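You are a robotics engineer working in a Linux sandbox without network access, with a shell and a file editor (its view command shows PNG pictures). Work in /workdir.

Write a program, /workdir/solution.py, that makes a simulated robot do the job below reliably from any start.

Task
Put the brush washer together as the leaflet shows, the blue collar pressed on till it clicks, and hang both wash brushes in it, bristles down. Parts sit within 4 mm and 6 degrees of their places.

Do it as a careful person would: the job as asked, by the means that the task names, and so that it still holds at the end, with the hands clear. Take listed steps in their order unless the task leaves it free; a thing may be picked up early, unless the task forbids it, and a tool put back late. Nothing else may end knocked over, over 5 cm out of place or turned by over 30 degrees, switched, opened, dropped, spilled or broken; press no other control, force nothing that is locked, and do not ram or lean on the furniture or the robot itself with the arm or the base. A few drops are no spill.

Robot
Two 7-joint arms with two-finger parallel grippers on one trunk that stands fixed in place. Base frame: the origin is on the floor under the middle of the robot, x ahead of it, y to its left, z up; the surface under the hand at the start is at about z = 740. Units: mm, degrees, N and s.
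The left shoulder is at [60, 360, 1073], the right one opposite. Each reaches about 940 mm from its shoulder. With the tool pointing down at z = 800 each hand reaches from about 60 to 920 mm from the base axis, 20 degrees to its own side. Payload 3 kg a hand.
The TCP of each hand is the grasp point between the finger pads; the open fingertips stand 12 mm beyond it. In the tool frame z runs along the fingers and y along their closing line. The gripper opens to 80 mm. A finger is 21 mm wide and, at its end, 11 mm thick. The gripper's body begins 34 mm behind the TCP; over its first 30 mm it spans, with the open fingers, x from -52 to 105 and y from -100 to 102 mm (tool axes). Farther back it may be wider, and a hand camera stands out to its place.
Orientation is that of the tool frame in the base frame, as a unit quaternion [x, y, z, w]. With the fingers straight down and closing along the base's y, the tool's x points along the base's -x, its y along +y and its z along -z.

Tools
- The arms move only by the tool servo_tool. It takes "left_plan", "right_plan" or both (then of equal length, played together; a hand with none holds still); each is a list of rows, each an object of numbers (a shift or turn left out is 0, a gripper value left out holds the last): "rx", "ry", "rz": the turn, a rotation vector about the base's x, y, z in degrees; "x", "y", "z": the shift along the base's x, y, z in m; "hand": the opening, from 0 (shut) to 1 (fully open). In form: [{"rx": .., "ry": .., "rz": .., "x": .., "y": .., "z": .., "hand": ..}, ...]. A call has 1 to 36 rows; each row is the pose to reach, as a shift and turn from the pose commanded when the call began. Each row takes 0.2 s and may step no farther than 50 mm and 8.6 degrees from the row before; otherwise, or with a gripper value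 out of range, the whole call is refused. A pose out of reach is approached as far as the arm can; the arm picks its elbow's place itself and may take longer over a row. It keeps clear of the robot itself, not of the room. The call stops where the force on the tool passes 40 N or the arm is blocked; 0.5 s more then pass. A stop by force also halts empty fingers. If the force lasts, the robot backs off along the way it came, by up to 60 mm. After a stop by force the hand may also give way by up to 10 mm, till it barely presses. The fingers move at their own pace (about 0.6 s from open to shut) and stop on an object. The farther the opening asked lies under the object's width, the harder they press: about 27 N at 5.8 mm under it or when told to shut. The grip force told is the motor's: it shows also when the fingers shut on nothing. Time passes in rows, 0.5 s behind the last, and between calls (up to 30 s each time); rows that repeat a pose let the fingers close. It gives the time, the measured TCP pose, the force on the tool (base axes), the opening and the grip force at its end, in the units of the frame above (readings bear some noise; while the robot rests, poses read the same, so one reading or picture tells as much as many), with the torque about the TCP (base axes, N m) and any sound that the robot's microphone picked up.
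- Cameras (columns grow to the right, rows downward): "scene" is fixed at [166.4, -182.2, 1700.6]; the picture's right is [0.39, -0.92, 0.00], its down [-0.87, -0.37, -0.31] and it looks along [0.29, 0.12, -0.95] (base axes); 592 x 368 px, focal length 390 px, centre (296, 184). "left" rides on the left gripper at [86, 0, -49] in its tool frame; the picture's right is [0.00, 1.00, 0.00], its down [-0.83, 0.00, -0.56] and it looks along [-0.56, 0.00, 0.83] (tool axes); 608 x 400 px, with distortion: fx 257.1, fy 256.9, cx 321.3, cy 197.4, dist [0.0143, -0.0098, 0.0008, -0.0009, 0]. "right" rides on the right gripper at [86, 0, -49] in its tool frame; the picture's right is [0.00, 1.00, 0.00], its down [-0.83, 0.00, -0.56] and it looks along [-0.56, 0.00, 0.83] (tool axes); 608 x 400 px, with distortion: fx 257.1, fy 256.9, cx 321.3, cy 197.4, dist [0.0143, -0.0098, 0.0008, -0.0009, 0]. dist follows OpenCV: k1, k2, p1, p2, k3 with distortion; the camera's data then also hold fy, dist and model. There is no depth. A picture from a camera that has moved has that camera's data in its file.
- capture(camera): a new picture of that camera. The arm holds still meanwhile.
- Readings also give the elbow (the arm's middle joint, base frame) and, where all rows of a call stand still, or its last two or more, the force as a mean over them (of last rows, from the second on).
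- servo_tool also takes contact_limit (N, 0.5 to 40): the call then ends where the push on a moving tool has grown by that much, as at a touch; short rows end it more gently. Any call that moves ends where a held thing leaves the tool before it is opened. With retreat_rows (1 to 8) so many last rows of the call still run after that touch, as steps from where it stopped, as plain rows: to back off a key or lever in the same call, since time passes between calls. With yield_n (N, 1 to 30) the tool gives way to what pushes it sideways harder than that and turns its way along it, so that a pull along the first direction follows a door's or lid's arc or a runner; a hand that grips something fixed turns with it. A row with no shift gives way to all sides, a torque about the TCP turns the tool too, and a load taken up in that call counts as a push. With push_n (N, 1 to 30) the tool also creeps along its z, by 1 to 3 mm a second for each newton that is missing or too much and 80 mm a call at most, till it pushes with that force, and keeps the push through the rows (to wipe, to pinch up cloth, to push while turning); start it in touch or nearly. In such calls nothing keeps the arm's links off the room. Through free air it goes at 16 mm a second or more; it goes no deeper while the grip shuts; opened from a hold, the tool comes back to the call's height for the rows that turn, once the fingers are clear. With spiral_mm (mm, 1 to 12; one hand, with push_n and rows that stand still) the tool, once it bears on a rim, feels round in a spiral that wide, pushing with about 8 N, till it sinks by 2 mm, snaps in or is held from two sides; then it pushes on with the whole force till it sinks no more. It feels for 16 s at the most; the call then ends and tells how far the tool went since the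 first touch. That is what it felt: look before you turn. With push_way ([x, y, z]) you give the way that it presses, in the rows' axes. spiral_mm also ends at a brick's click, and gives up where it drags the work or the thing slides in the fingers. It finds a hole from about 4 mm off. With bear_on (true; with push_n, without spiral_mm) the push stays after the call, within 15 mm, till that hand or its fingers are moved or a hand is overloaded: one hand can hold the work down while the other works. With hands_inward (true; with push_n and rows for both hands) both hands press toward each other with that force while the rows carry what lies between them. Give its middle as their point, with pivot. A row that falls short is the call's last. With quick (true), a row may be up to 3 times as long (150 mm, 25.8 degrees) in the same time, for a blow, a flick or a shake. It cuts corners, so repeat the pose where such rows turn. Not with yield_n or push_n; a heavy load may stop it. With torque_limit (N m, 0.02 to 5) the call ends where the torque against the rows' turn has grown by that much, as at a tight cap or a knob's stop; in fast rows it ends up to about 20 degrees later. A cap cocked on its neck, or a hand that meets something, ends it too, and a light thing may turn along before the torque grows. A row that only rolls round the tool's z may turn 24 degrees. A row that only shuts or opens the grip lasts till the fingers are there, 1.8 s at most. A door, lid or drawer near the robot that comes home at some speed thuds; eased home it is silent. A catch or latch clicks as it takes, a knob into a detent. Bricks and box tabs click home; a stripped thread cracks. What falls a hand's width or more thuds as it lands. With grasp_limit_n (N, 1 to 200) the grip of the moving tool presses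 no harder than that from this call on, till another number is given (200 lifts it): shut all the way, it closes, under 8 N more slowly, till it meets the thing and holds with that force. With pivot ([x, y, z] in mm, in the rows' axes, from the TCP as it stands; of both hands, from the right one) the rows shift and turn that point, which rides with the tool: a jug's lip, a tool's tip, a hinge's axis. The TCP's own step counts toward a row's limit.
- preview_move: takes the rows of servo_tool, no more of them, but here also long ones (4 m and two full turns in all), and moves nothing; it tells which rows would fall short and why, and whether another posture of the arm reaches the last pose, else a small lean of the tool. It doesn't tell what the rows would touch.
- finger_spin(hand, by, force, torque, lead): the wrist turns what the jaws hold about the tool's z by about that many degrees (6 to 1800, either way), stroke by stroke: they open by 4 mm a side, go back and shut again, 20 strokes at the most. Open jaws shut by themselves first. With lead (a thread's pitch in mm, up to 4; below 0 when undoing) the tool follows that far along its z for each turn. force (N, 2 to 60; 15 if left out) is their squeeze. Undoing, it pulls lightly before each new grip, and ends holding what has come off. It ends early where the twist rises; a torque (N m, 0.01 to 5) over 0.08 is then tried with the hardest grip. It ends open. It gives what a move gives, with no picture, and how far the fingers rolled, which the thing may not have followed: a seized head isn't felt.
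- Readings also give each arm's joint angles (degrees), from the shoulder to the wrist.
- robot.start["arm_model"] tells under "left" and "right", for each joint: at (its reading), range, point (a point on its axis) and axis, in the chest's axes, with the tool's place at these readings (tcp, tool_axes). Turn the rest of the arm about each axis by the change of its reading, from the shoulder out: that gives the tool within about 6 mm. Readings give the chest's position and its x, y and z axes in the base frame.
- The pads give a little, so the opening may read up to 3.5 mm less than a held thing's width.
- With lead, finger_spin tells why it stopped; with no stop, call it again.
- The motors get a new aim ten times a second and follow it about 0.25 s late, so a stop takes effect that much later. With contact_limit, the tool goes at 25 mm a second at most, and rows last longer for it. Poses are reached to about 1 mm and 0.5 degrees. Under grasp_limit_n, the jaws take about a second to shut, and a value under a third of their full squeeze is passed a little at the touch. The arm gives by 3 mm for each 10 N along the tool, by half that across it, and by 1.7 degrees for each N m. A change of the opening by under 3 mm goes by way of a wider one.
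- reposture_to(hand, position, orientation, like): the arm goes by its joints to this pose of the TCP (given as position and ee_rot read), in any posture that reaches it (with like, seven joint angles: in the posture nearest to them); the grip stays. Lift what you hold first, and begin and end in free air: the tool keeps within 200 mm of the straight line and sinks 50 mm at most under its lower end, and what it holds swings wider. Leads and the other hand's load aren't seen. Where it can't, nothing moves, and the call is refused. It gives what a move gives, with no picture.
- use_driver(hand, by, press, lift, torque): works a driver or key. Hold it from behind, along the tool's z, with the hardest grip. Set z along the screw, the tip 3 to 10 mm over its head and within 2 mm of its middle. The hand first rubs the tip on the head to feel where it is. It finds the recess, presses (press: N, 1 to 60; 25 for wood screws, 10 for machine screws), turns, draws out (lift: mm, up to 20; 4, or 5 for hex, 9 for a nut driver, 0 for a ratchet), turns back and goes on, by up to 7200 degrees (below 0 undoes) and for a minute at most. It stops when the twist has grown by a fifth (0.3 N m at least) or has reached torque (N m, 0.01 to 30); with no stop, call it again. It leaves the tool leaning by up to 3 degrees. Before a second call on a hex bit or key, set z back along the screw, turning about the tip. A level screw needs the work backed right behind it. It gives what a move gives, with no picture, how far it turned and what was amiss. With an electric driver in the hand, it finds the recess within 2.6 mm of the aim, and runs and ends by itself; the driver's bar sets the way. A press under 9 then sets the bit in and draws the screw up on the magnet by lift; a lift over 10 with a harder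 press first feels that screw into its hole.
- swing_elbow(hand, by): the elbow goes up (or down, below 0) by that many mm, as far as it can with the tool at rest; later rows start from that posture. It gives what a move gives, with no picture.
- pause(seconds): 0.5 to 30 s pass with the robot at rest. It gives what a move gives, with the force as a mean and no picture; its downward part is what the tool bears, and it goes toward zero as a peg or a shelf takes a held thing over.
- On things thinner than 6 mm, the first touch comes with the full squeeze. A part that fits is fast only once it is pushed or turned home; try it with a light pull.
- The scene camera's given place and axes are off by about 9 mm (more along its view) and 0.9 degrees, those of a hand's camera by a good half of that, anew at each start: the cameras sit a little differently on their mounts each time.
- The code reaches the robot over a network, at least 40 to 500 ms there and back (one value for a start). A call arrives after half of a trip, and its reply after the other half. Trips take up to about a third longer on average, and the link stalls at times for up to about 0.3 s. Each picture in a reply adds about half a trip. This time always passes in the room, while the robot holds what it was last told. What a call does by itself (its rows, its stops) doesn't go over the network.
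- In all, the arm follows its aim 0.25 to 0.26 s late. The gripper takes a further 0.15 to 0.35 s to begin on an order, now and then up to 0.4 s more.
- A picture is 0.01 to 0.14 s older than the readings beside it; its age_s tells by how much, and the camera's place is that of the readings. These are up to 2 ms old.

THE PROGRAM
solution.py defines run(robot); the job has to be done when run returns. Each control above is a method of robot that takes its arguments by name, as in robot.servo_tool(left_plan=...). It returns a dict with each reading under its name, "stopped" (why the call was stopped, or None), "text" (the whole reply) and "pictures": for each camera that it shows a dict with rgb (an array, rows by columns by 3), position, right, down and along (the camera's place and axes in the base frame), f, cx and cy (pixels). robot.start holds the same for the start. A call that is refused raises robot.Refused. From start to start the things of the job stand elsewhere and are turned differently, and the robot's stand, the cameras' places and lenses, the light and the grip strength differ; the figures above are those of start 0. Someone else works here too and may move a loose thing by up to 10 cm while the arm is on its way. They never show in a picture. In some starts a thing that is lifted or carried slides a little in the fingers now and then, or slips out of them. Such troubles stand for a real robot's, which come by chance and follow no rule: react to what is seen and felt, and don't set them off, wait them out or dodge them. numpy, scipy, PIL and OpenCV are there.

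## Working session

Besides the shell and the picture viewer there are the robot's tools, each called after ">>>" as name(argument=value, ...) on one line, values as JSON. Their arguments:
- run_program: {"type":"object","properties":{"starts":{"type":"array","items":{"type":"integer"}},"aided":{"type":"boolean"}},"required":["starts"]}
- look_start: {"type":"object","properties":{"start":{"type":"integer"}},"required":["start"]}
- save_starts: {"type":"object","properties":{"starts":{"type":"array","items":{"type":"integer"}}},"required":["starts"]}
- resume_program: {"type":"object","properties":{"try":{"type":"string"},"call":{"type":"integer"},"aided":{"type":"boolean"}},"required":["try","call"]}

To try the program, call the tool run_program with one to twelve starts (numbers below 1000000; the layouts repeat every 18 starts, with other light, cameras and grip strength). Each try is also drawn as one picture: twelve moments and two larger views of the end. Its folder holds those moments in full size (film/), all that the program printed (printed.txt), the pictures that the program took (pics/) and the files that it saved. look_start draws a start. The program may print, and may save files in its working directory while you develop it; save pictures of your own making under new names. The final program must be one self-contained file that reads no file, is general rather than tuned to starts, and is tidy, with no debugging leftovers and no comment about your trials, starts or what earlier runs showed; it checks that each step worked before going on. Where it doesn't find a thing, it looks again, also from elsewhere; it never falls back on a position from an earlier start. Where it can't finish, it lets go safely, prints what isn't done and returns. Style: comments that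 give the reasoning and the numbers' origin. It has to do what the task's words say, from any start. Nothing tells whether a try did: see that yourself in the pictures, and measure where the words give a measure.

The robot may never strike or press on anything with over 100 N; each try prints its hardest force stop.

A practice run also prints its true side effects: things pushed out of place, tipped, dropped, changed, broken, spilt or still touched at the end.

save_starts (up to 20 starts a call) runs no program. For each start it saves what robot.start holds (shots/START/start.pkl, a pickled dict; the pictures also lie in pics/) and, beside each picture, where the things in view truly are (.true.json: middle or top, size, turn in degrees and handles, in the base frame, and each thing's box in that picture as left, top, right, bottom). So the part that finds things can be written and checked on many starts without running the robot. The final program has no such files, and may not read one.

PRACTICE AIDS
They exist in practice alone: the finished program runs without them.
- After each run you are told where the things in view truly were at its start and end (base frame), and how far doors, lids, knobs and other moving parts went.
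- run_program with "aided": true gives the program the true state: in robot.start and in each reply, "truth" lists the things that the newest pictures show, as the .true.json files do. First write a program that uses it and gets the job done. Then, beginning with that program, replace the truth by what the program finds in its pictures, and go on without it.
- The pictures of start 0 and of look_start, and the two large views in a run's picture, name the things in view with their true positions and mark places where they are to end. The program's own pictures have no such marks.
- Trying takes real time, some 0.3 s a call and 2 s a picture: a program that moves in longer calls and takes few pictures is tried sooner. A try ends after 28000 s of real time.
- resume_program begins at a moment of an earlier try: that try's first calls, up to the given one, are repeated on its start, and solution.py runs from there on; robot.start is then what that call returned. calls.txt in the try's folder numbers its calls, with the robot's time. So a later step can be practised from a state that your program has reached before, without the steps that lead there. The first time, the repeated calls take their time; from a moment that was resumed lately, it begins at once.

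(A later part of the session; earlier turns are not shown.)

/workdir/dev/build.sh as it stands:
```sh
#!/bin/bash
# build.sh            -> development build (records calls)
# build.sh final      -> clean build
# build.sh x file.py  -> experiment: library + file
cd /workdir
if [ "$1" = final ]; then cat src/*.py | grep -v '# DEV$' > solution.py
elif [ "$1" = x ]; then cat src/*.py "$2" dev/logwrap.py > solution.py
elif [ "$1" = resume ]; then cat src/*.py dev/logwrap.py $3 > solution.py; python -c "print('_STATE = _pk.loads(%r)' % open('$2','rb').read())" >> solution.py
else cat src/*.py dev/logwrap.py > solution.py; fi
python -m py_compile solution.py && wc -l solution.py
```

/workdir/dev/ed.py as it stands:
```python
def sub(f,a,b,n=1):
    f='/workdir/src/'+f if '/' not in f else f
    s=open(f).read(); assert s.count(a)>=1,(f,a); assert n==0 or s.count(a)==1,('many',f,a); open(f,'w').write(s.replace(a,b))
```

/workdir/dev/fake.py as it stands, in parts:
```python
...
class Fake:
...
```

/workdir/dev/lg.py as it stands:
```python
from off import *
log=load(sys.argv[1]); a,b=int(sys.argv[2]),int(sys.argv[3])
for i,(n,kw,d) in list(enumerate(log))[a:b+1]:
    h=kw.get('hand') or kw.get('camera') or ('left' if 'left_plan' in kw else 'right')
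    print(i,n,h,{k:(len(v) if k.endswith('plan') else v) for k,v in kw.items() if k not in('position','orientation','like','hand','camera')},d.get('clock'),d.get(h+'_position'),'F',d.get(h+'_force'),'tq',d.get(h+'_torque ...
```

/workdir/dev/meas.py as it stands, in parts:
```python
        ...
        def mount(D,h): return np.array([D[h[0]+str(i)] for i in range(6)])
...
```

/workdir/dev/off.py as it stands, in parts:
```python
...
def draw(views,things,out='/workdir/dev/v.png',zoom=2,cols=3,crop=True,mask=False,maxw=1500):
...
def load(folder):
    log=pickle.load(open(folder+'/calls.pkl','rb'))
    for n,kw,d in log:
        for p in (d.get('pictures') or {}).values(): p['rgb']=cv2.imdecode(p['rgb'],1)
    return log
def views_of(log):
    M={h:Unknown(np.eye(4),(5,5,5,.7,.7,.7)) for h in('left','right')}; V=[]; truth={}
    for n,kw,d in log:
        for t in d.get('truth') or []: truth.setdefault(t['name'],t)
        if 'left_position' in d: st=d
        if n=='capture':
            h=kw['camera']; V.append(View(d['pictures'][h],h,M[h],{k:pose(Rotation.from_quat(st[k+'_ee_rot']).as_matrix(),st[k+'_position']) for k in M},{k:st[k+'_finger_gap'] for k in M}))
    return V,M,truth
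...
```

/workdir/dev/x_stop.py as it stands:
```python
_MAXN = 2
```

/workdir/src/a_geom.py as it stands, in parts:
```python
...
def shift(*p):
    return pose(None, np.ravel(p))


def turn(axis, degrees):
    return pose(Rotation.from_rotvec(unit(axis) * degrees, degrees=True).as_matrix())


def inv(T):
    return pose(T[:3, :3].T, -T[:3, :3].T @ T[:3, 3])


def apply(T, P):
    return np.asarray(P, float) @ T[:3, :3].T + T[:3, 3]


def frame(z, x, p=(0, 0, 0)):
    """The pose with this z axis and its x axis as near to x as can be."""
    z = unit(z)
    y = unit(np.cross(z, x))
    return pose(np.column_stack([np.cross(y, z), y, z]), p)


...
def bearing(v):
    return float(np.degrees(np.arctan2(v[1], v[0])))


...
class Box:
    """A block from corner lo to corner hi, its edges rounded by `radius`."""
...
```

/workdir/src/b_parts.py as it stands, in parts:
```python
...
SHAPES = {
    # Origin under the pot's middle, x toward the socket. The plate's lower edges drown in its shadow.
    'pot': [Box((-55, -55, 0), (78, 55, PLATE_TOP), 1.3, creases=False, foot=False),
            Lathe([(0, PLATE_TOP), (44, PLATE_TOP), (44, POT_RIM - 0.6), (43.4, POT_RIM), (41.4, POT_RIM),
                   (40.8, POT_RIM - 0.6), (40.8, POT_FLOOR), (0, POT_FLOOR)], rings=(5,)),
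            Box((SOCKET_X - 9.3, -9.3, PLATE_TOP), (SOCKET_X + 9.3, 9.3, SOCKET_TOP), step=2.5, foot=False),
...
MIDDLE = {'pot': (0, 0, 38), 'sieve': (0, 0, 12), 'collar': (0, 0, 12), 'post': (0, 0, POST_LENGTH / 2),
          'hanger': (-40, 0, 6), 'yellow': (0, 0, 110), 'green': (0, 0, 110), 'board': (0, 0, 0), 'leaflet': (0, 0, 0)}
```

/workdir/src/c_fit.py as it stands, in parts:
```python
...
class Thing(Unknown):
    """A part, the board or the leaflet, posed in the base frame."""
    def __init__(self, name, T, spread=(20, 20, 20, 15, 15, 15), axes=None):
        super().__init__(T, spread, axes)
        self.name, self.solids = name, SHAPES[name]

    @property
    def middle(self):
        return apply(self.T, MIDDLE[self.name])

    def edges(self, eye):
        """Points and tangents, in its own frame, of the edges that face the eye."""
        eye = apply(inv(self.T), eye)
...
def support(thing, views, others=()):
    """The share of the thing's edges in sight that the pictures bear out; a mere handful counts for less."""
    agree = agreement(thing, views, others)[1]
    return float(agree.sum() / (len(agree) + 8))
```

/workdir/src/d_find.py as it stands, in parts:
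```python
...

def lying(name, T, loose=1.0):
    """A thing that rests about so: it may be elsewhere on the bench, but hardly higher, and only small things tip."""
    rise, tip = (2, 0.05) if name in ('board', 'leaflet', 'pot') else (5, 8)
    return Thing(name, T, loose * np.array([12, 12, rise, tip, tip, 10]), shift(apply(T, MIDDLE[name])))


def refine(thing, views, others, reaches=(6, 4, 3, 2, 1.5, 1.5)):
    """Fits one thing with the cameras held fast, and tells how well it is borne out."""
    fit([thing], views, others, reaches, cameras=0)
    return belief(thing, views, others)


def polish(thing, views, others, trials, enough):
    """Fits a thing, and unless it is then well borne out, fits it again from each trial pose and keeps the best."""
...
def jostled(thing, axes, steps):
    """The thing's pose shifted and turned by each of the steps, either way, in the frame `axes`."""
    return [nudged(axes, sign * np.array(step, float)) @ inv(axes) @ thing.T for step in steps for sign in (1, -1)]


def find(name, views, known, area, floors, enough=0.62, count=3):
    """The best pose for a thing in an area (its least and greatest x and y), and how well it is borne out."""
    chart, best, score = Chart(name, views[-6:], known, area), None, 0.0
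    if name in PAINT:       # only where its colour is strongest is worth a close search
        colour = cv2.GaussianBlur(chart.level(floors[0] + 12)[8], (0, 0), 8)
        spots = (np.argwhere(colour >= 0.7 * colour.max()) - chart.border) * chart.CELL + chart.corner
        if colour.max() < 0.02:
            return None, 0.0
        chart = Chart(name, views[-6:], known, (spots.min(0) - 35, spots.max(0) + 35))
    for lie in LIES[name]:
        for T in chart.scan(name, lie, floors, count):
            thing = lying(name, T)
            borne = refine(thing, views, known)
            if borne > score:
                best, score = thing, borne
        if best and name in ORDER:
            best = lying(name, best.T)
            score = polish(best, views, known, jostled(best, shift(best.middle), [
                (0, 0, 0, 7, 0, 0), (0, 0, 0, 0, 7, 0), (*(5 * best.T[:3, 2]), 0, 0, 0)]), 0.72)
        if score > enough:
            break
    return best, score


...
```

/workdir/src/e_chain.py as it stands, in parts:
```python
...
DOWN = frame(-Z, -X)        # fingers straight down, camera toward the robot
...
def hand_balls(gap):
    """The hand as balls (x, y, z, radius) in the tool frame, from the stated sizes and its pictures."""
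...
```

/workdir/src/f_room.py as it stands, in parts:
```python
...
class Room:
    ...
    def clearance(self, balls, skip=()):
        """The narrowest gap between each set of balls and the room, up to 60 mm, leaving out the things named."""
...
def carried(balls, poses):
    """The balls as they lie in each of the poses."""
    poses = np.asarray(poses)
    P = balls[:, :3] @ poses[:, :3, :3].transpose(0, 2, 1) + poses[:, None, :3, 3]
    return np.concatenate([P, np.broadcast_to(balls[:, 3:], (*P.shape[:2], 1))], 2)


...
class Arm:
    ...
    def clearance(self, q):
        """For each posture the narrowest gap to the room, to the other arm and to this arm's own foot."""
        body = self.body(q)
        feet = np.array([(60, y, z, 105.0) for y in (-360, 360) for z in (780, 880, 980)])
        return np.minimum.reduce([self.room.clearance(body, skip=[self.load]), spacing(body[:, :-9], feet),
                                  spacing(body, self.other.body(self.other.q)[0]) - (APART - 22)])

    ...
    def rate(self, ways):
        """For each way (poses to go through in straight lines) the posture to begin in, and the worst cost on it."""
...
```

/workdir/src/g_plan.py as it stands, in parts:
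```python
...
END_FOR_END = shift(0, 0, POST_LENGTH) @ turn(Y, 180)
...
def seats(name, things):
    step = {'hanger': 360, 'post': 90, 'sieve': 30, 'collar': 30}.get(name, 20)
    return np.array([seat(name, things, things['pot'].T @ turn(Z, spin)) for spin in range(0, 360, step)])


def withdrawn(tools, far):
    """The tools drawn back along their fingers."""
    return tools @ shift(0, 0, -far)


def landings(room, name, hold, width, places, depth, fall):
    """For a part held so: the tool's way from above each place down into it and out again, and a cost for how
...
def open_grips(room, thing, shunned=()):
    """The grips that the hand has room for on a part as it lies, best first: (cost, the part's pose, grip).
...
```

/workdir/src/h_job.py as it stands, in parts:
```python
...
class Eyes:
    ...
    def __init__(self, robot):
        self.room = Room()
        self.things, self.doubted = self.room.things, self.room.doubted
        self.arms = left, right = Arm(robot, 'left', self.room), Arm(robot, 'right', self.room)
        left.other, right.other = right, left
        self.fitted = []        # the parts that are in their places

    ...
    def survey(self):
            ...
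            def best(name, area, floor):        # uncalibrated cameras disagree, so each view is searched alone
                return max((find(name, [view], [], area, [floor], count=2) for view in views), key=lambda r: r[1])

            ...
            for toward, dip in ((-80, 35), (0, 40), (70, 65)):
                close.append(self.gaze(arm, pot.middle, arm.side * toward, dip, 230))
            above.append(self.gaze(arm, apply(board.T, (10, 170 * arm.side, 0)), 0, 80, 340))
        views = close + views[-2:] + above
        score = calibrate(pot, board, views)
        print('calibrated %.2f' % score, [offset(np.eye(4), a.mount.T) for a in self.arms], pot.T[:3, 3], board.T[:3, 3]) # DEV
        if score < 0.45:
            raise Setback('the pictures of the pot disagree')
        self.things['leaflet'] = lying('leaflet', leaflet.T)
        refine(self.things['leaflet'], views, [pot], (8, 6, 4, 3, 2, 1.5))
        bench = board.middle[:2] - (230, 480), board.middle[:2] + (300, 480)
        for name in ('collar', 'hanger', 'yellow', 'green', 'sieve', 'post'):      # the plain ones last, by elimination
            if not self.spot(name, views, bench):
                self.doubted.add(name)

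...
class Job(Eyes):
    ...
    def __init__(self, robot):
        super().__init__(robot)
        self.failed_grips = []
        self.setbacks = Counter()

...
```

View /workdir/dev/v.png

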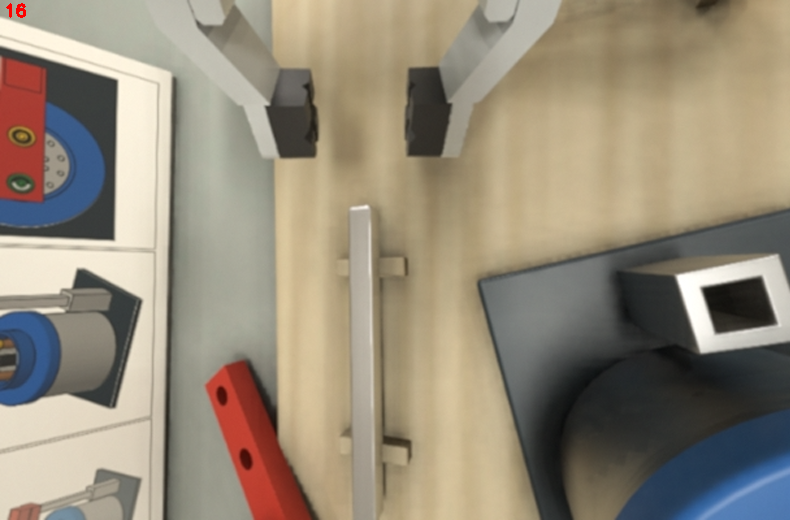

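```bash
cd /workdir/dev; cat > st.py <<'E'
from off import *
from fake import Fake
def job_of(f,start):
    S=pickle.load(open(f,'rb')); job=Job(Fake(start))
    job.things.update({k: lying(k, T) for k, T in S['things'].items()}); job.fitted+=S['fitted']
    for a, T, l in zip(job.arms, S['mounts'], S['loads']): a.mount.T = T; a.load, a.hold, a.width = l
    return job
E
cat > t8.py <<'E'
from st import *
job=job_of('../runs/010_start8/state_76.pkl',8); th=job.things; room=job.room
p=th['post']; print(p.T, th['pot'].T[:3,3], bearing(th['pot'].T[:3,0]))
th['board'].T[2,3]=th['pot'].T[2,3]
p.T=frame(p.T[:3,2],Z,p.T[:3,3])
K=open_grips(room,p); print(len(K))
for c,lie,g in K[:12]:
    tool=lie@g.tool; w,t=landings(room,'post',inv(g.tool),10,seats('post',th),40,0)
    print('%.1f'%c,g.tool[:3,3],g.tool[:3,2],tool[:3,3],tool[:3,2],'cam up' if tool[2,0]>0 else 'cam down',t,[(a.rate(np.array([[withdrawn(tool,70),tool]]))[1],a.rate(w)[1]) for a in job.arms])
for z in (86,100,112,120,126):
  for lean in (45,50,57,66):
    for back in (3.5,7):
      lie=p.T@END_FOR_END if p.T[1,2]>0 else p.T
      for spin in (0,90,180,270):
        tool=lie@turn(Z,spin)@shift(back,0,z)@turn(Y,lean)@DOWN
        if tool[2,2]<-.5: 
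            b=hand_balls(26); g=room.clearance(carried(b,[tool])[0][:,None],skip=['post']); print(z,lean,back,'%.1f'%g.min(),b[g.argmin()],apply(tool,b[g.argmin(),:3]),end=' | ')
    print()
E
OMP_NUM_THREADS=1 python t8.py | cut -c1-250
```

```text
[[  0.45  -0.89  -0.03 617.9 ]
 [  0.01  -0.02   1.   -36.41]
 [ -0.89  -0.46  -0.   764.5 ]
 [  0.     0.     0.     1.  ]] [496.75  55.42 750.99] -75.49399228527274
30
2.2 [-5.  0. 86.] [ 0.84  0.   -0.54] [616.71   8.58 769.43] [-0.01  0.54 -0.84] cam up [ inf  inf 0.32  inf] [(array([1.91]), array([ inf,  inf, 5.55,  inf])), (array([1.12]), array([inf, inf, 1.1, inf]))]
2.4 [-5.  0. 86.] [ 0.87 -0.   -0.48] [616.71   8.58 769.43] [-0.01  0.48 -0.88] cam down [ inf  inf 0.31  inf] [(array([inf]), array([inf, inf, inf, inf])), (array([1.11]), array([ inf,  inf, 0.88,  inf]))]
2.7 [ -5.   0. 120.] [ 0.84  0.   -0.54] [617.61 -25.41 769.48] [-0.01  0.54 -0.84] cam up [ inf 0.18 0.11 0.18] [(array([2.63]), array([ inf,  inf, 5.55, 1.53])), (array([1.05]), array([ inf, 7.59, 1.04,  inf]))]
2.9 [-5.  0. 86.] [ 0.91  0.   -0.41] [616.71   8.58 769.43] [-0.01  0.41 -0.91] cam up [ inf  inf 0.75  inf] [(array([1.41]), array([inf, inf, inf, inf])), (array([1.04]), array([ inf,  inf, 1.18,  inf]))]
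3.1 [ -5.   0. 120.] [ 0.87 -0.   -0.48] [617.61 -25.41 769.48] [-0.01  0.48 -0.88] cam down [0.84 0.18 0.11 0.18] [(array([inf]), array([   1.44,    1.24, 1682.03,    1.68])), (array([1.08]), array([1.52, 1.87, 0.84,  inf]))]
3.4 [-3.5  0.  86. ] [ 0.97 -0.   -0.26] [616.71   8.58 767.93] [-0.01  0.26 -0.97] cam down [ inf  inf 0.41  inf] [(array([5.24]), array([inf, inf, inf, inf])), (array([0.89]), array([ inf,  inf, 0.98,  inf]))]
3.4 [-3.5  0.  86. ] [ 0.97  0.   -0.26] [616.71   8.58 767.93] [-0.01  0.26 -0.97] cam up [ inf  inf 1.43  inf] [(array([1.1]), array([inf, inf, inf, inf])), (array([1.31]), array([ inf,  inf, 1.26,  inf]))]
3.5 [  3.5  -0.  120. ] [-0.77  0.   -0.64] [614.73  83.55 767.82] [ 0.02 -0.64 -0.77] cam up [0.11 0.18  inf 0.18] [(array([1.01]), array([3.59, 1.35,  inf, 8.09])), (array([inf]), array([0.98, 2.47,  inf, 7.44]))]
3.7 [ -7.   0. 120.] [ 0.91  0.   -0.41] [617.61 -25.4  771.48] [-0.01  0.41 -0.91] cam up [ inf 0.17 0.11 0.17] [(array([1.73]), array([ inf, 7.85,  inf, 2.08])), (array([0.97]), array([  inf, 12.3 ,  1.11,   inf]))]
3.8 [ -7.   0. 112.] [ 0.84  0.   -0.54] [617.4  -17.41 771.47] [-0.01  0.54 -0.84] cam up [ inf 0.25 0.13 0.25] [(array([2.39]), array([ inf,  inf, 5.89, 1.55])), (array([1.06]), array([ inf, 7.67, 1.05,  inf]))]
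3.9 [ -9.   0. 112.] [ 0.87 -0.   -0.48] [617.4  -17.4  773.47] [-0.01  0.48 -0.88] cam down [ inf 0.25 0.12 0.25] [(array([inf]), array([ inf, 1.25,  inf, 1.75])), (array([1.07]), array([ inf, 1.88, 0.84,  inf]))]
4.3 [ -9.   0. 112.] [ 0.91  0.   -0.41] [617.4  -17.4  773.47] [-0.01  0.41 -0.91] cam up [ inf 0.24 0.15 0.24] [(array([1.64]), array([ inf, 7.99,  inf, 2.16])), (array([0.98]), array([  inf, 12.7 ,  1.12,   inf]))]
86 45 3.5 -19.4 [ 89.  -4. -53.  17.] [623.37 -91.73 742.63] | 86 45 7 -21.8 [ 89.   4. -53.  17.] [615.37 -91.93 746.13] | 
86 50 3.5 -16.5 [ 89.   4. -53.  17.] [615.42 -93.76 751.48] | 86 50 7 -13.0 [ 89.   4. -53.  17.] [615.42 -93.76 754.98] | 
86 57 3.5 -3.9 [ 89.   4. -53.  17.] [615.45 -95.   764.06] | 86 57 7 -0.4 [ 89.   4. -53.  17.] [615.45 -95.   767.56] | 
86 66 3.5 1.9 [  6.  88. -49.  14.] [529.41 -19.08 810.29] | 86 66 7 4.7 [  6.  88. -49.  14.] [529.41 -19.08 813.79] | 
100 45 3.5 -19.4 [ 89.  -4. -53.  17.] [ 623.74 -105.72  742.65] | 100 45 7 -21.8 [ 89.   4. -53.  17.] [ 615.74 -105.93  746.15] | 
100 50 3.5 -16.5 [ 89.   4. -53.  17.] [ 615.79 -107.76  751.5 ] | 100 50 7 -13.0 [ 89.   4. -53.  17.] [ 615.79 -107.75  755.  ] | 
100 57 3.5 -4.0 [ 7.5 16.   9.   3. ] [601.13  -7.24 756.32] | 100 57 7 -2.1 [ 7.5 16.   9.   3. ] [601.13  -7.24 759.82] | 
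100 66 3.5 -4.2 [ 7.5 16.   9.   3. ] [601.17  -9.04 756.69] | 100 66 7 -1.7 [ 7.5 16.   9.   3. ] [601.17  -9.04 760.19] | 
112 45 3.5 -19.4 [ 89.  -4. -53.  17.] [ 624.05 -117.72  742.67] | 112 45 7 -21.8 [ 89.   4. -53.  17.] [ 616.06 -117.92  746.17] | 
112 50 3.5 -16.4 [ 89.   4. -53.  17.] [ 616.1  -119.75  751.52] | 112 50 7 -12.9 [ 89.   4. -53.  17.] [ 616.1  -119.75  755.02] | 
112 57 3.5 -3.9 [ 89.   4. -53.  17.] [ 616.14 -120.99  764.1 ] | 112 57 7 -0.4 [ 89.   4. -53.  17.] [ 616.14 -120.99  767.6 ] | 
112 66 3.5 -2.2 [ 0. 16.  9.  3.] [601.31 -14.19 759.74] | 112 66 7 1.3 [ 0. 16.  9.  3.] [601.31 -14.18 763.24] | 
120 45 3.5 -19.4 [ 89.  -4. -53.  17.] [ 624.26 -125.71  742.68] | 120 45 7 -21.8 [ 89.   4. -53.  17.] [ 616.27 -125.92  746.18] | 
120 50 3.5 -16.4 [ 89.   4. -53.  17.] [ 616.32 -127.75  751.53] | 120 50 7 -12.9 [ 89.   4. -53.  17.] [ 616.31 -127.74  755.03] | 
120 57 3.5 -3.8 [ 89.   4. -53.  17.] [ 616.35 -128.99  764.11] | 120 57 7 -0.3 [ 89.   4. -53.  17.] [ 616.35 -128.99  767.61] | 
120 66 3.5 1.0 [-7.5 16.   9.   3. ] [601.34 -15.33 762.8 ] | 120 66 7 4.5 [-7.5 16.   9.   3. ] [601.34 -15.32 766.3 ] | 
126 45 3.5 -19.4 [ 89.  -4. -53.  17.] [ 624.42 -131.71  742.69] | 126 45 7 -21.8 [ 89.   4. -53.  17.] [ 616.43 -131.92  746.19] | 
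126 50 3.5 -16.4 [ 89.   4. -53.  17.] [ 616.47 -133.75  751.54] | 126 50 7 -12.9 [ 89.   4. -53.  17.] [ 616.47 -133.74  755.04] | 
126 57 3.5 -3.8 [ 89.   4. -53.  17.] [ 616.51 -134.99  764.12] | 126 57 7 -0.3 [ 89.   4. -53.  17.] [ 616.51 -134.98  767.62] | 
126 66 3.5 2.8 [ 7.5 22.   9.   3. ] [595.86 -35.19 756.72] | 126 66 7 6.3 [ 7.5 22.   9.   3. ] [595.86 -35.19 760.22] | 
```

```bash
cd /workdir/dev; cat > t9.py <<'E'
from off import *
def sets():
    V,M,_=views_of(load('../runs/010_start8')); S=pickle.load(open('../runs/010_start8/state_76.pkl','rb'))
    for h,T in zip(('left','right'),S['mounts']): M[h].T=T
    yield V[:7],S['things']
    for f in ('../runs/009_start8','../runs/008_start0','../runs/008_start2','../runs/008_start4'):
        V,M,_=views_of(load(f)); m,n,th=pickle.load(open(f+'/cal.pkl','rb'))
        if '009' in f: V=V[:10]; V=V[2:5]+V[6:9]+V[:2]+[V[5],V[9]]
        M['left'].T,M['right'].T=m
        for v,T in zip(V,n): v.noise.T=T
        yield V,th
for V,th in sets():
    oth=[lying(k,T) for k,T in th.items() if k!='post']; B=th['board']; out=''
    for half,rad in((5,.3),(5,.8),(5,1.3),(5,1.8),(4.8,.8),(5.2,1.3)):
        SHAPES['post'][0]=Box((-half,-half,0),(half,half,131),rad,step=2.5); r=[]
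        for roll in (0,15,30,-30,-15):
            T=B@shift(110.5,5.2,13.7)@turn(Z,90)@turn(Y,90)@shift(0,0,-65.5)@turn(Z,roll)
            p=Thing('post',T,(2,2,2,1,1,0.1)); refine(p,V,oth); r.append(support(p,V,oth))
        out+=' %s'%np.array(r)
        if (half,rad)==(5,.8): keep=p
    print(out)
    if len(V)==7:
        p=Thing('post',B@shift(110.5,5.2,13.7)@turn(Z,90)@turn(Y,90)@shift(0,0,-65.5),(2,2,2,1,1,0.1)); SHAPES['post'][0]=Box((-5,-5,0),(5,5,131),.3,step=5);p.solids=SHAPES['post']; refine(p,V,oth); draw([V[i] for i in (0,1,2,6)],[p],zoom=4,cols=4,maxw=1300)
E
OMP_NUM_THREADS=1 python t9.py | cut -c1-250
```

```text
 [0.69 0.57 0.44 0.73 0.67] [0.7  0.56 0.49 0.74 0.68] [0.7  0.56 0.5  0.75 0.67] [0.69 0.56 0.52 0.75 0.68] [0.71 0.56 0.51 0.76 0.71] [0.69 0.56 0.47 0.71 0.66]
 [0.65 0.66 0.46 0.63 0.64] [0.63 0.64 0.44 0.65 0.64] [0.59 0.58 0.43 0.66 0.62] [0.57 0.53 0.43 0.68 0.61] [0.58 0.56 0.42 0.69 0.63] [0.64 0.65 0.45 0.63 0.64]
 [0.7  0.51 0.46 0.61 0.6 ] [0.7  0.54 0.48 0.62 0.62] [0.68 0.56 0.48 0.63 0.62] [0.65 0.55 0.47 0.65 0.63] [0.67 0.55 0.47 0.68 0.64] [0.7  0.53 0.47 0.58 0.6 ]
 [0.66 0.67 0.55 0.5  0.65] [0.65 0.64 0.56 0.51 0.65] [0.63 0.61 0.57 0.51 0.64] [0.62 0.58 0.58 0.54 0.64] [0.63 0.59 0.58 0.53 0.65] [0.65 0.66 0.54 0.5  0.65]
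 [0.76 0.67 0.59 0.55 0.72] [0.73 0.64 0.6  0.54 0.71] [0.69 0.63 0.6  0.49 0.69] [0.67 0.6  0.61 0.47 0.69] [0.68 0.61 0.62 0.47 0.69] [0.75 0.66 0.59 0.54 0.71]
```

View /workdir/dev/v.png

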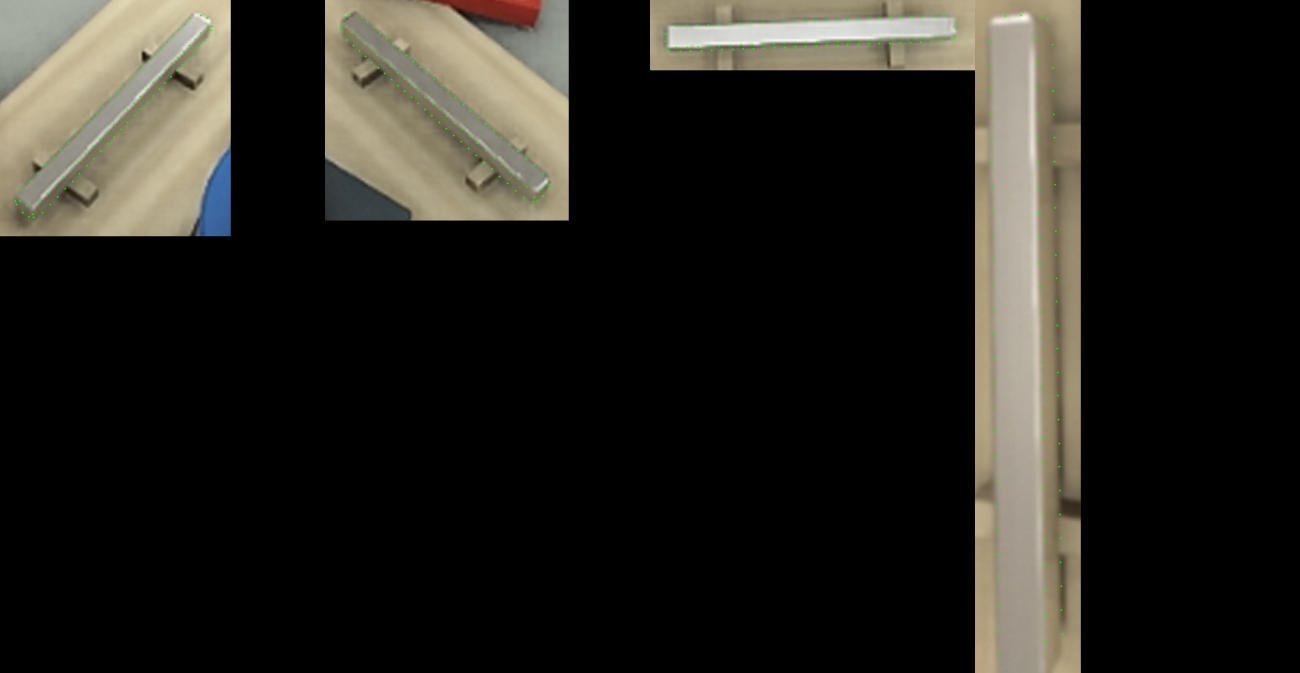

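```bash
cd /workdir/dev; python - <<'E'
from ed import sub
sub('c_fit.py','''        super().__init__(T, spread, axes)
        self.name, self.solids = name, SHAPES[name]
''','''        self.name, self.solids = name, SHAPES[name]
        super().__init__(T, spread, axes)

    def expect(self, spread, axes=None):
        super().expect(spread, axes)
        if self.name == 'post':     # its faces mirror their surroundings, so pictures mislead about its roll
            self.weight[5, 5] += 1 / 0.2 ** 2
''')
sub('d_find.py','''    return Thing(name, T, loose * np.array([12, 12, rise, tip, tip, 10]), shift(apply(T, MIDDLE[name])))''','''    if name == 'post' and abs(T[2, 2]) < 0.9:       # on one of its faces
        T = frame(T[:3, 2], Z, T[:3, 3])
    return Thing(name, T, (12, 12, rise, tip, tip, 10), shift(apply(T, MIDDLE[name])))''')
sub('d_find.py',"def lying(name, T, loose=1.0):","def lying(name, T):")
sub('d_find.py','''            score = polish(best, views, known, jostled(best, shift(best.middle), [
                (0, 0, 0, 7, 0, 0), (0, 0, 0, 0, 7, 0), (*(5 * best.T[:3, 2]), 0, 0, 0)]), 0.72)''','''            trials = jostled(best, shift(best.middle), [(0, 0, 0, 7, 0, 0), (0, 0, 0, 0, 7, 0), (*(5 * best.T[:3, 2]), 0, 0, 0)])
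            score = polish(best, views, known, [lying(name, T).T for T in trials], 0.72)''')
sub('h_job.py','''        self.things['leaflet'] = lying('leaflet', leaflet.T)
''','''        board.T = shift(0, 0, pot.T[2, 3] - board.T[2, 3]) @ board.T        # its rounded rim makes it seem lower
        self.things['leaflet'] = lying('leaflet', leaflet.T)
''')
E
python - <<'E'
import pickle
S=pickle.load(open('/workdir/dev/s.pkl','rb')); S['things']['board'][2,3]=751.0
pickle.dump(S,open('/workdir/dev/s.pkl','wb'))
E
cd ..; dev/build.sh resume dev/s.pkl dev/x_stop.py
```

```text
1738 solution.py
```

>>> resume_program(try="009_start8", call=69)

```text
start 8: the program ran to its end; ended at 394 s after 146 calls; force stops 0; side effects: none; picture: runs/011_start8/film.png
truly, at the start (base frame, mm): washer pot middle [501.0, 44.0, 789.0], turned -75.0 degrees; scrub sieve middle [326.0, -33.0, 785.0], turned -16.0 degrees; square post middle [615.0, 30.0, 764.0], turned -65.0 degrees; brush hanger middle [678.0, 89.0, 762.0], turned 127.0 degrees; green wash brush middle [460.0, -175.0, 765.0], turned -89.0 degrees; yellow wash brush middle [459.0, -110.0, 765.0], turned -89.0 degrees; splash collar middle [425.0, 246.0, 763.0], turned -127.0 degrees; brush washer board middle [505.0, 22.0, 753.0], turned -89.0 degrees; brush washer leaflet middle [851.0, 80.0, 873.0], turned -91.0 degrees
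truly, at the end (base frame, mm): washer pot middle [500.0, 44.0, 789.0], turned -76.0 degrees; scrub sieve middle [498.0, 54.0, 805.0], turned -35.0 degrees; square post middle [572.0, -71.0, 756.0], turned -145.0 degrees; brush hanger middle [678.0, 89.0, 762.0], turned 127.0 degrees; green wash brush middle [460.0, -175.0, 765.0], turned -89.0 degrees; yellow wash brush middle [463.0, -115.0, 762.0], turned 94.0 degrees; splash collar middle [497.0, 60.0, 836.0], turned -144.0 degrees
2.38] own [-0.11  0.99 -0.  ] [ 50.2  10.5  18.6 135.  -56.9  61.2  82.8]
   held post score 0.75 pot 0.73 slid [-0.58 -0.61  0.47 -0.07  0.05 -0.15] off [ 0.3   0.1  79.19 -0.09 -0.08 -0.15] [0.51 0.78 0.63 0.73]
-- call 181 clock 342.8 cpu 22 ['sieve', 'collar']
   held post score 0.73 pot 0.73 slid [ 0.53  0.1  -0.38  0.12  0.02  0.22] off [ 0.46  0.41 47.03  0.16 -0.11 -0.03] [0.58 0.73 0.65 0.71]
   hover h 42.8 off [ 0.13 -0.08  0.   -0.25  0.2   0.56] F [ 0.08  0.06 -0.7 ] tq [ 0.01  0.01 -0.03] gap 9.2 {}
   lowered h 7.4 off [ 0.15 -0.45  0.    0.12 -0.29 -0.32] F [-0.5  0.9  0.4] tq [0.1  0.03 0.01] gap 9.2 {'stopped in row 4 (right hand)': "the force on the tool changed by as much as was asked; the commanded pose now lies on the row's line, as far along as the tool got"}
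   pressed h 7.3 off [ 0.25 -0.71  0.    0.13 -0.4  -0.21] F [-2.   -0.18 10.85] tq [0.02 0.16 0.01] gap 9.2 {}
   held post score 0.68 pot 0.73 slid [-1.84  0.15  1.2   0.11 -0.19  0.2 ] off [-0.12 -0.56  5.01  0.36 -0.21 -0.28] [0.6  0.68 0.68 0.71]
   held post score 0.71 pot 0.71 slid [ 0.77  0.24 -0.54 -0.1   0.35 -0.16] off [ 0.9  -0.03 47.02  0.13 -0.37  0.27] [0.59 0.74 0.64 0.71]
   held post score 0.71 pot 0.69 slid [ 0.18 -0.25  0.05 -0.11  0.24 -0.2 ] off [ 0.11 -1.58 42.83 -0.56 -0.15  0.12] [0.59 0.73 0.57 0.66]
   held post score 0.66 pot 0.67 slid [ 0.05  0.07 -0.09 -0.03 -0.07 -0.05] off [-0.38 -0.   40.54 -0.28  0.31  0.68] [0.62 0.61 0.52 0.53]
   hover h 39.7 off [-0.15 -0.24  0.    0.09  0.06  0.15] F [ 0.34 -0.01 -0.58] tq [0.   0.   0.01] gap 9.2 {}
   lowered h 5.8 off [ 0.79 -1.38  0.   -0.24 -0.2   0.17] F [3.5 0.6 0.3] tq [ 0.07 -0.11 -0.01] gap 9.2 {'stopped in row 4 (right hand)': "the force on the tool changed by as much as was asked; the commanded pose now lies on the row's line, as far along as the tool got"}
   pressed h 5.6 off [ 0.95 -1.41  0.   -0.14 -0.47 -0.22] F [ 1.49 -0.24 11.09] tq [0.05 0.01 0.01] gap 9.2 {}
   held post score 0.61 pot 0.42 slid [-1.23  0.05  0.64 -0.08 -0.45 -0.15] off [-4.79 -1.37  4.01 -0.31 -0.02 -0.25] [0.46 0.56 0.5  0.28]
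post: the pot is not where it was
!! setback at call 139 [('left', None, 79.8, array([329.2, -31.6, 908. ])), ('right', 'post', 9.2, array([512.2,  -4. , 888.2]))] {'pot'}
      follow left [ 20. -63. -30. 159. -27.  81.  10.] [ -7. -55.  -9. 160.  -7.  74. -10.] (0.6999999999999237, 0.1984782038737339) None
Not done: post, hanger, yellow, green, last look.
calls 147 pictures 65 real 414 cpu 26
```

```bash
cd /workdir; cut -c1-190 runs/011_start8/printed.txt | head -60; cd dev; python lg.py ../runs/011_start8 8 42 | grep -v capture | cut -c1-200
```

```text
-- call 69 clock 167.8 cpu 1 ['sieve', 'collar']
   spot post 0.67 (array([614.12,  29.13, 762.89]), array([-0.03,  1.  ,  0.01]))
   plan post right cost 5.4 grip at [-7.  0. 86.] along [ 0.87 -0.   -0.48] x [ 0.48 -0.    0.87]
   there post 0.79 moved 1.6 [-0.62 -0.19  1.23  0.14 -0.11 -0.  ]
   there post 0.74 moved 0.9 [-0.05  0.14  0.57  0.02 -0.28 -0.01]
   gap 9.2 miss [ 0.6   0.19  0.61 -0.16 -0.5  -0.28] [ 1.91 -1.74 -0.18]
      heard pop
   watcher cost 1.8 [163.9  163.9   93.65] own [-0.1   0.99 -0.  ] [  33.2   32.7  -17.6   99.7   40.7   72.8 -139. ]
   held post score 0.75 pot 0.73 slid [-1.5  -0.09  1.   -0.37  0.51 -0.65] off [ 1.63  0.38 77.9  -0.72 -0.7  -0.01] [0.5  0.79 0.63 0.75]
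-- call 88 clock 219.1 cpu 9 ['sieve', 'collar']
   held post score 0.83 pot 0.72 slid [-0.25 -0.29 -0.08  0.48 -0.39  0.82] off [-1.49  2.01 46.8   0.79  0.51 -0.29] [0.78 0.78 0.69 0.72]
   held post score 0.70 pot 0.72 slid [-0.07 -0.02  0.33 -0.14 -0.01 -0.25] off [ 0.4  -0.9  42.85 -0.49  0.01  0.17] [0.55 0.72 0.69 0.71]
   held post score 0.71 pot 0.72 slid [ 0.04 -0.02  0.04 -0.02  0.12 -0.01] off [ 0.92 -0.21 42.86 -0.1  -0.31  0.26] [0.5  0.72 0.73 0.7 ]
   hover h 43.1 off [-0.19 -0.29  0.    0.15 -0.01 -0.28] F [-0.19  0.04 -0.42] tq [-0.08  0.04  0.01] gap 9.2 {}
   lowered h 6.6 off [ 0.64  0.02 -0.    0.07 -0.07 -0.32] F [0.2 0.8 0.7] tq [ 0.05 -0.01 -0.03] gap 9.2 {'stopped in row 4 (right hand)': "the force on the tool changed by as much as was a
   pressed h 6.4 off [ 0.75 -0.26 -0.    0.03 -0.18 -0.43] F [-0.34 -0.4  11.07] tq [-0.01  0.04  0.  ] gap 9.2 {}
   held post score 0.73 pot 0.72 slid [-0.1   0.08 -0.1  -0.01 -0.19 -0.03] off [ 0.39 -0.54  6.51 -0.01  0.02 -0.46] [0.52 0.72 0.73 0.72]
   held post score 0.82 pot 0.73 slid [ 0.15 -0.12 -0.28  0.01 -0.26  0.01] off [-0.8   1.   46.69  0.01  0.48  0.21] [0.76 0.81 0.73 0.72]
   held post score 0.76 pot 0.73 slid [ 0.03  0.01  0.53 -0.2   0.21 -0.35] off [ 0.89 -0.84 43.54 -0.23 -0.4  -0.35] [0.67 0.73 0.72 0.72]
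   held post score 0.78 pot 0.73 slid [-0.06  0.09 -0.02  0.07  0.04  0.1 ] off [ 0.37 -0.44 43.43  0.12 -0.03  0.18] [0.66 0.74 0.71 0.73]
   hover h 42.3 off [-0.28  0.05  0.    0.12 -0.03  0.18] F [-0.37 -0.3  -0.51] tq [ 0.   -0.01  0.01] gap 9.2 {}
   lowered h 6.4 off [ 0.56 -0.71  0.   -0.23 -0.2  -0.4 ] F [0.2 0.3 0.3] tq [ 0.01 -0.02  0.  ] gap 9.2 {'stopped in row 4 (right hand)': "the force on the tool changed by as much as was a
   pressed h 6.3 off [ 0.64 -1.24  0.   -0.32 -0.52 -0.14] F [-1.08  0.01 11.07] tq [0.05 0.09 0.03] gap 9.2 {}
   held post score 0.76 pot 0.73 slid [-0.11  0.01 -0.26  0.03  0.04  0.06] off [ 0.54 -1.14  6.4  -0.26 -0.55 -0.17] [0.67 0.71 0.76 0.71]
   held post score 0.77 pot 0.73 slid [ 0.11 -0.35  0.06  0.15 -0.16  0.24] off [-0.18 -0.19 47.18 -0.22  0.31  0.23] [0.61 0.79 0.66 0.73]
   hover h 43.6 off [ 0.08 -0.37  0.    0.19  0.03  0.13] F [-0.32  0.01 -0.53] tq [0.02 0.01 0.04] gap 9.2 {}
   lowered h 6.4 off [ 0.42  0.58 -0.    0.21 -0.22 -0.13] F [-1.   1.2  0.8] tq [ 0.04  0.   -0.02] gap 9.2 {'stopped in row 4 (right hand)': "the force on the tool changed by as much as wa
   pressed h 6.4 off [ 0.34  0.22 -0.    0.19 -0.36 -0.14] F [-0.98  0.93 11.16] tq [ 0.14  0.09 -0.02] gap 9.2 {}
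   held post score 0.77 pot 0.74 slid [-0.27  0.11 -0.45  0.2  -0.32  0.36] off [-0.62  0.72  6.44  0.6  -0.04 -0.15] [0.69 0.7  0.78 0.72]
post: the post does not go in
!! setback at call 58 [('left', None, 79.8, array([605.4,  91. , 899.3])), ('right', 'post', 9.2, array([515.3, -10.1, 886.7]))] set()
-- call 128 clock 219.1 cpu 12 ['sieve', 'collar']
      follow left [ 16.  17.  54. 134. -64.  69.  86.] [ 51.  10.  17. 135. -57.  61.  83.] (0.9597753182733887, 0.1490595849003546) None
   watcher cost 1.9 [-278.16    0.    112.38] own [-0.15  0.99 -0.  ] [ 49.5  10.5  19.5 135.  -57.3  61.5  82.7]
   held post score 0.74 pot 0.72 slid [0.25 0.61 0.22 0.1  0.42 0.23] off [ 1.02 -0.47 80.9   0.02 -0.44  0.25] [0.51 0.83 0.65 0.75]
-- call 134 clock 279.1 cpu 15 ['sieve', 'collar']
   held post score 0.69 pot 0.73 slid [ 0.95  0.16 -0.57 -0.06  0.17 -0.09] off [ 0.66 -0.25 47.25 -0.05 -0.61 -0.16] [0.59 0.71 0.68 0.72]
   hover h 43.7 off [-0.5  -0.25  0.   -0.1   0.19 -0.05] F [-0.03 -0.26 -0.32] tq [-0.02  0.   -0.04] gap 9.2 {}
   lowered h 8.2 off [ 0.09 -0.39  0.    0.04  0.43 -0.08] F [1.1 0.5 0.6] tq [ 0.04 -0.02  0.01] gap 9.2 {'stopped in row 4 (right hand)': "the force on the tool changed by as much as was a
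   pressed h 8.1 off [ 0.32 -0.46  0.   -0.02  0.    0.1 ] F [-0.39 -0.58 10.95] tq [0.1  0.02 0.02] gap 9.2 {}
   held post score 0.60 pot 0.73 slid [-0.97 -0.11  0.65  0.08  0.07  0.14] off [ 0.37  0.13  6.98  0.15 -0.08 -0.03] [0.51 0.59 0.75 0.72]
   held post score 0.66 pot 0.75 slid [ 0.56 -0.01 -0.38 -0.12 -0.15 -0.2 ] off [-0.24 -1.57 47.32 -0.26 -0.15 -0.02] [0.56 0.69 0.68 0.74]
   held post score 0.64 pot 0.75 slid [-1.94 -0.16  1.71  0.03 -0.13  0.05] off [-0.61  1.27 40.65  0.09  0.52 -0.1 ] [0.72 0.57 0.75 0.72]
   held post score 0.67 pot 0.73 slid [-2.38  0.06  1.24 -0.24 -0.29 -0.42] off [-0.08 -1.02 39.88 -0.56  0.34 -0.08] [0.54 0.67 0.63 0.74]
   hover h 43.3 off [-0.28  0.69 -0.    0.04 -0.14  0.4 ] F [-0.28 -0.43 -0.28] tq [ 0.01 -0.01  0.02] gap 9.2 {}
   lowered h 2.5 off [ 0.09 -0.94  0.   -0.03 -0.09 -0.12] F [ 0.3 -0.5  0.8] tq [ 0.03 -0.03  0.  ] gap 9.2 {'stopped in row 5 (right hand)': "the force on the tool changed by as much as wa
   pressed h 2.3 off [ 0.27 -1.35  0.   -0.07 -0.12 -0.04] F [-1.21 -1.24 11.11] tq [-0.03  0.04  0.03] gap 9.2 {}
   held post score 0.62 pot 0.71 slid [ 1.65  0.04 -1.32  0.57  0.46  1.03] off [ 0.75  0.69  4.47  1.1  -0.59 -0.04] [0.45 0.64 0.72 0.69]
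   held post score 0.72 pot 0.76 slid [ 2.09  0.41 -1.02 -0.36 -0.32 -0.62] off [-0.29 -1.92 49.72 -0.9   0.22 -0.17] [0.52 0.76 0.73 0.73]
   held post score 0.65 pot 0.74 slid [-1.53  0.09  0.75 -0.06 -0.09 -0.09] off [-0.87  0.47 40.92 -0.01  0.25  0.17] [0.72 0.6  0.68 0.75]
   held post score 0.74 pot 0.75 slid [ 1.11 -0.24 -0.84  0.    0.09  0.  ] off [ 1.08 -0.44 44.82 -0.01 -0.33 -0.  ] [0.58 0.75 0.68 0.74]
   hover h 42.3 off [-1.04  0.84 -0.    0.3   0.1   0.04] F [-0.01  0.01 -0.67] tq [ 0.03 -0.04 -0.01] gap 9.2 {}
   lowered h 6.8 off [-0.03 -0.63  0.   -0.05 -0.04 -0.05] F [-0.5 -0.6  1.2] tq [-0.01 -0.05 -0.03] gap 9.2 {'stopped in row 4 (right hand)': "the force on the tool changed by as much as wa
   pressed h 6.6 off [ 0.06 -1.06  0.   -0.05 -0.04 -0.05] F [-0.8  -1.21 11.03] tq [-0.01  0.09  0.03] gap 9.2 {}
   held post score 0.59 pot 0.73 slid [ 0.18  0.25  0.05  0.05 -0.02  0.11] off [ 0.08 -0.85  6.82  0.07 -0.02 -0.12] [0.38 0.6  0.75 0.71]
post: the post does not go in
!! setback at call 104 [('left', None, 79.8, array([328.9, -32. , 908.6])), ('right', 'post', 9.2, array([514.1,  -9.9, 886.9]))] set()
-- call 174 clock 279.1 cpu 20 ['sieve', 'collar']
      follow left [ 19. -62. -29. 159. -26.  81.   9.] [ -7. -55.  -9. 160.  -7.  74. -10.] (0.6403124237433329, 0.28069028706440075) None
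      follow left [ 11.  19.  60. 134. -66.  72.  88.] [ 51.  10.  17. 135. -57.  61.  83.] (0.3864753293009265, 0.22664285584900734) None
8 servo_tool left {'left_plan': 17} 193.7 [321.1, 439.0, 1090.9] F [-0.6, 0.1, -1.4] tq [-0.03, 0.03, -0.01] gap 79.8  
9 servo_tool right {'right_plan': 21} 198.8 [615.9, -17.4, 813.6] F [0.2, -0.9, 0.4] tq [0.0, -0.01, -0.03] gap 25.7  
11 servo_tool right {'right_plan': 6, 'contact_limit': 6} 202.0 [614.3, 6.9, 770.3] F [0.9, -3.3, -0.5] tq [0.11, 0.0, 0.29] gap 25.7  
13 servo_tool right {'right_plan': 4} 203.9 [614.2, 6.6, 770.2] F [2.0, -3.0, 0.6] tq [0.12, 0.02, 0.15] gap 9.2  
14 servo_tool right {'right_plan': 8} 206.1 [614.0, 7.3, 830.9] F [0.8, -0.1, -0.8] tq [-0.03, 0.01, -0.02] gap 9.2  {'heard': 'pop'}
15 servo_tool right {'right_plan': 23} 211.5 [517.3, -9.4, 916.6] F [0.4, 0.1, -1.0] tq [-0.03, -0.03, 0.02] gap 9.2  
16 servo_tool right {'right_plan': 3} 212.9 [513.0, -9.4, 924.4] F [0.2, 0.4, 0.0] tq [-0.01, -0.02, 0.0] gap 9.2  
17 servo_tool left {'left_plan': 22} 219.1 [605.4, 91.0, 899.3] F [-0.4, 0.4, -0.6] tq [-0.03, 0.03, 0.01] gap 79.8  
20 servo_tool right {'right_plan': 6, 'contact_limit': 6} 221.7 [514.2, -10.1, 893.6] F [-0.1, 0.3, -0.1] tq [-0.01, 0.02, -0.01] gap 9.2  
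23 servo_tool right {'right_plan': 3, 'contact_limit': 6} 223.4 [515.0, -9.0, 889.8] F [0.1, 0.0, -0.8] tq [-0.02, -0.03, 0.01] gap 9.2  
26 servo_tool right {'right_plan': 3, 'contact_limit': 6} 225.1 [515.0, -9.1, 889.7] F [0.6, -0.5, -0.7] tq [-0.01, 0.02, 0.02] gap 9.2  
29 servo_tool right {'right_plan': 3, 'contact_limit': 6} 226.7 [515.5, -9.6, 890.0] F [-0.8, 0.9, -0.5] tq [-0.08, 0.04, 0.01] gap 9.2  
30 servo_tool right {'right_plan': 6, 'contact_limit': 5} 229.2 [514.9, -9.0, 853.5] F [0.2, 0.8, 0.7] tq [0.05, -0.01, -0.03] gap 9.2 stopped in row 4 (right hand): the force on the tool changed by a
31 servo_tool right {'right_plan': 15, 'push_n': 12, 'push_way': [0, 0, -1]} 232.8 [515.1, -9.0, 853.3] F [0.0, -0.7, 12.9] tq [-0.01, 0.04, 0.0] gap 9.2  
34 servo_tool right {'right_plan': 6, 'contact_limit': 10} 235.7 [514.4, -9.0, 886.6] F [0.8, 0.7, 0.8] tq [0.02, 0.04, -0.02] gap 9.2  
35 servo_tool right {'right_plan': 3, 'contact_limit': 6} 237.0 [513.9, -9.8, 893.4] F [0.0, -0.2, 0.4] tq [0.02, 0.01, 0.04] gap 9.2  
38 servo_tool right {'right_plan': 3, 'contact_limit': 6} 238.7 [515.3, -9.5, 890.4] F [0.0, 0.8, -0.5] tq [0.01, 0.04, -0.01] gap 9.2  
41 servo_tool right {'right_plan': 3, 'contact_limit': 6} 240.3 [515.4, -9.4, 890.4] F [0.2, 0.1, 0.0] tq [-0.01, 0.01, 0.01] gap 9.2  
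```

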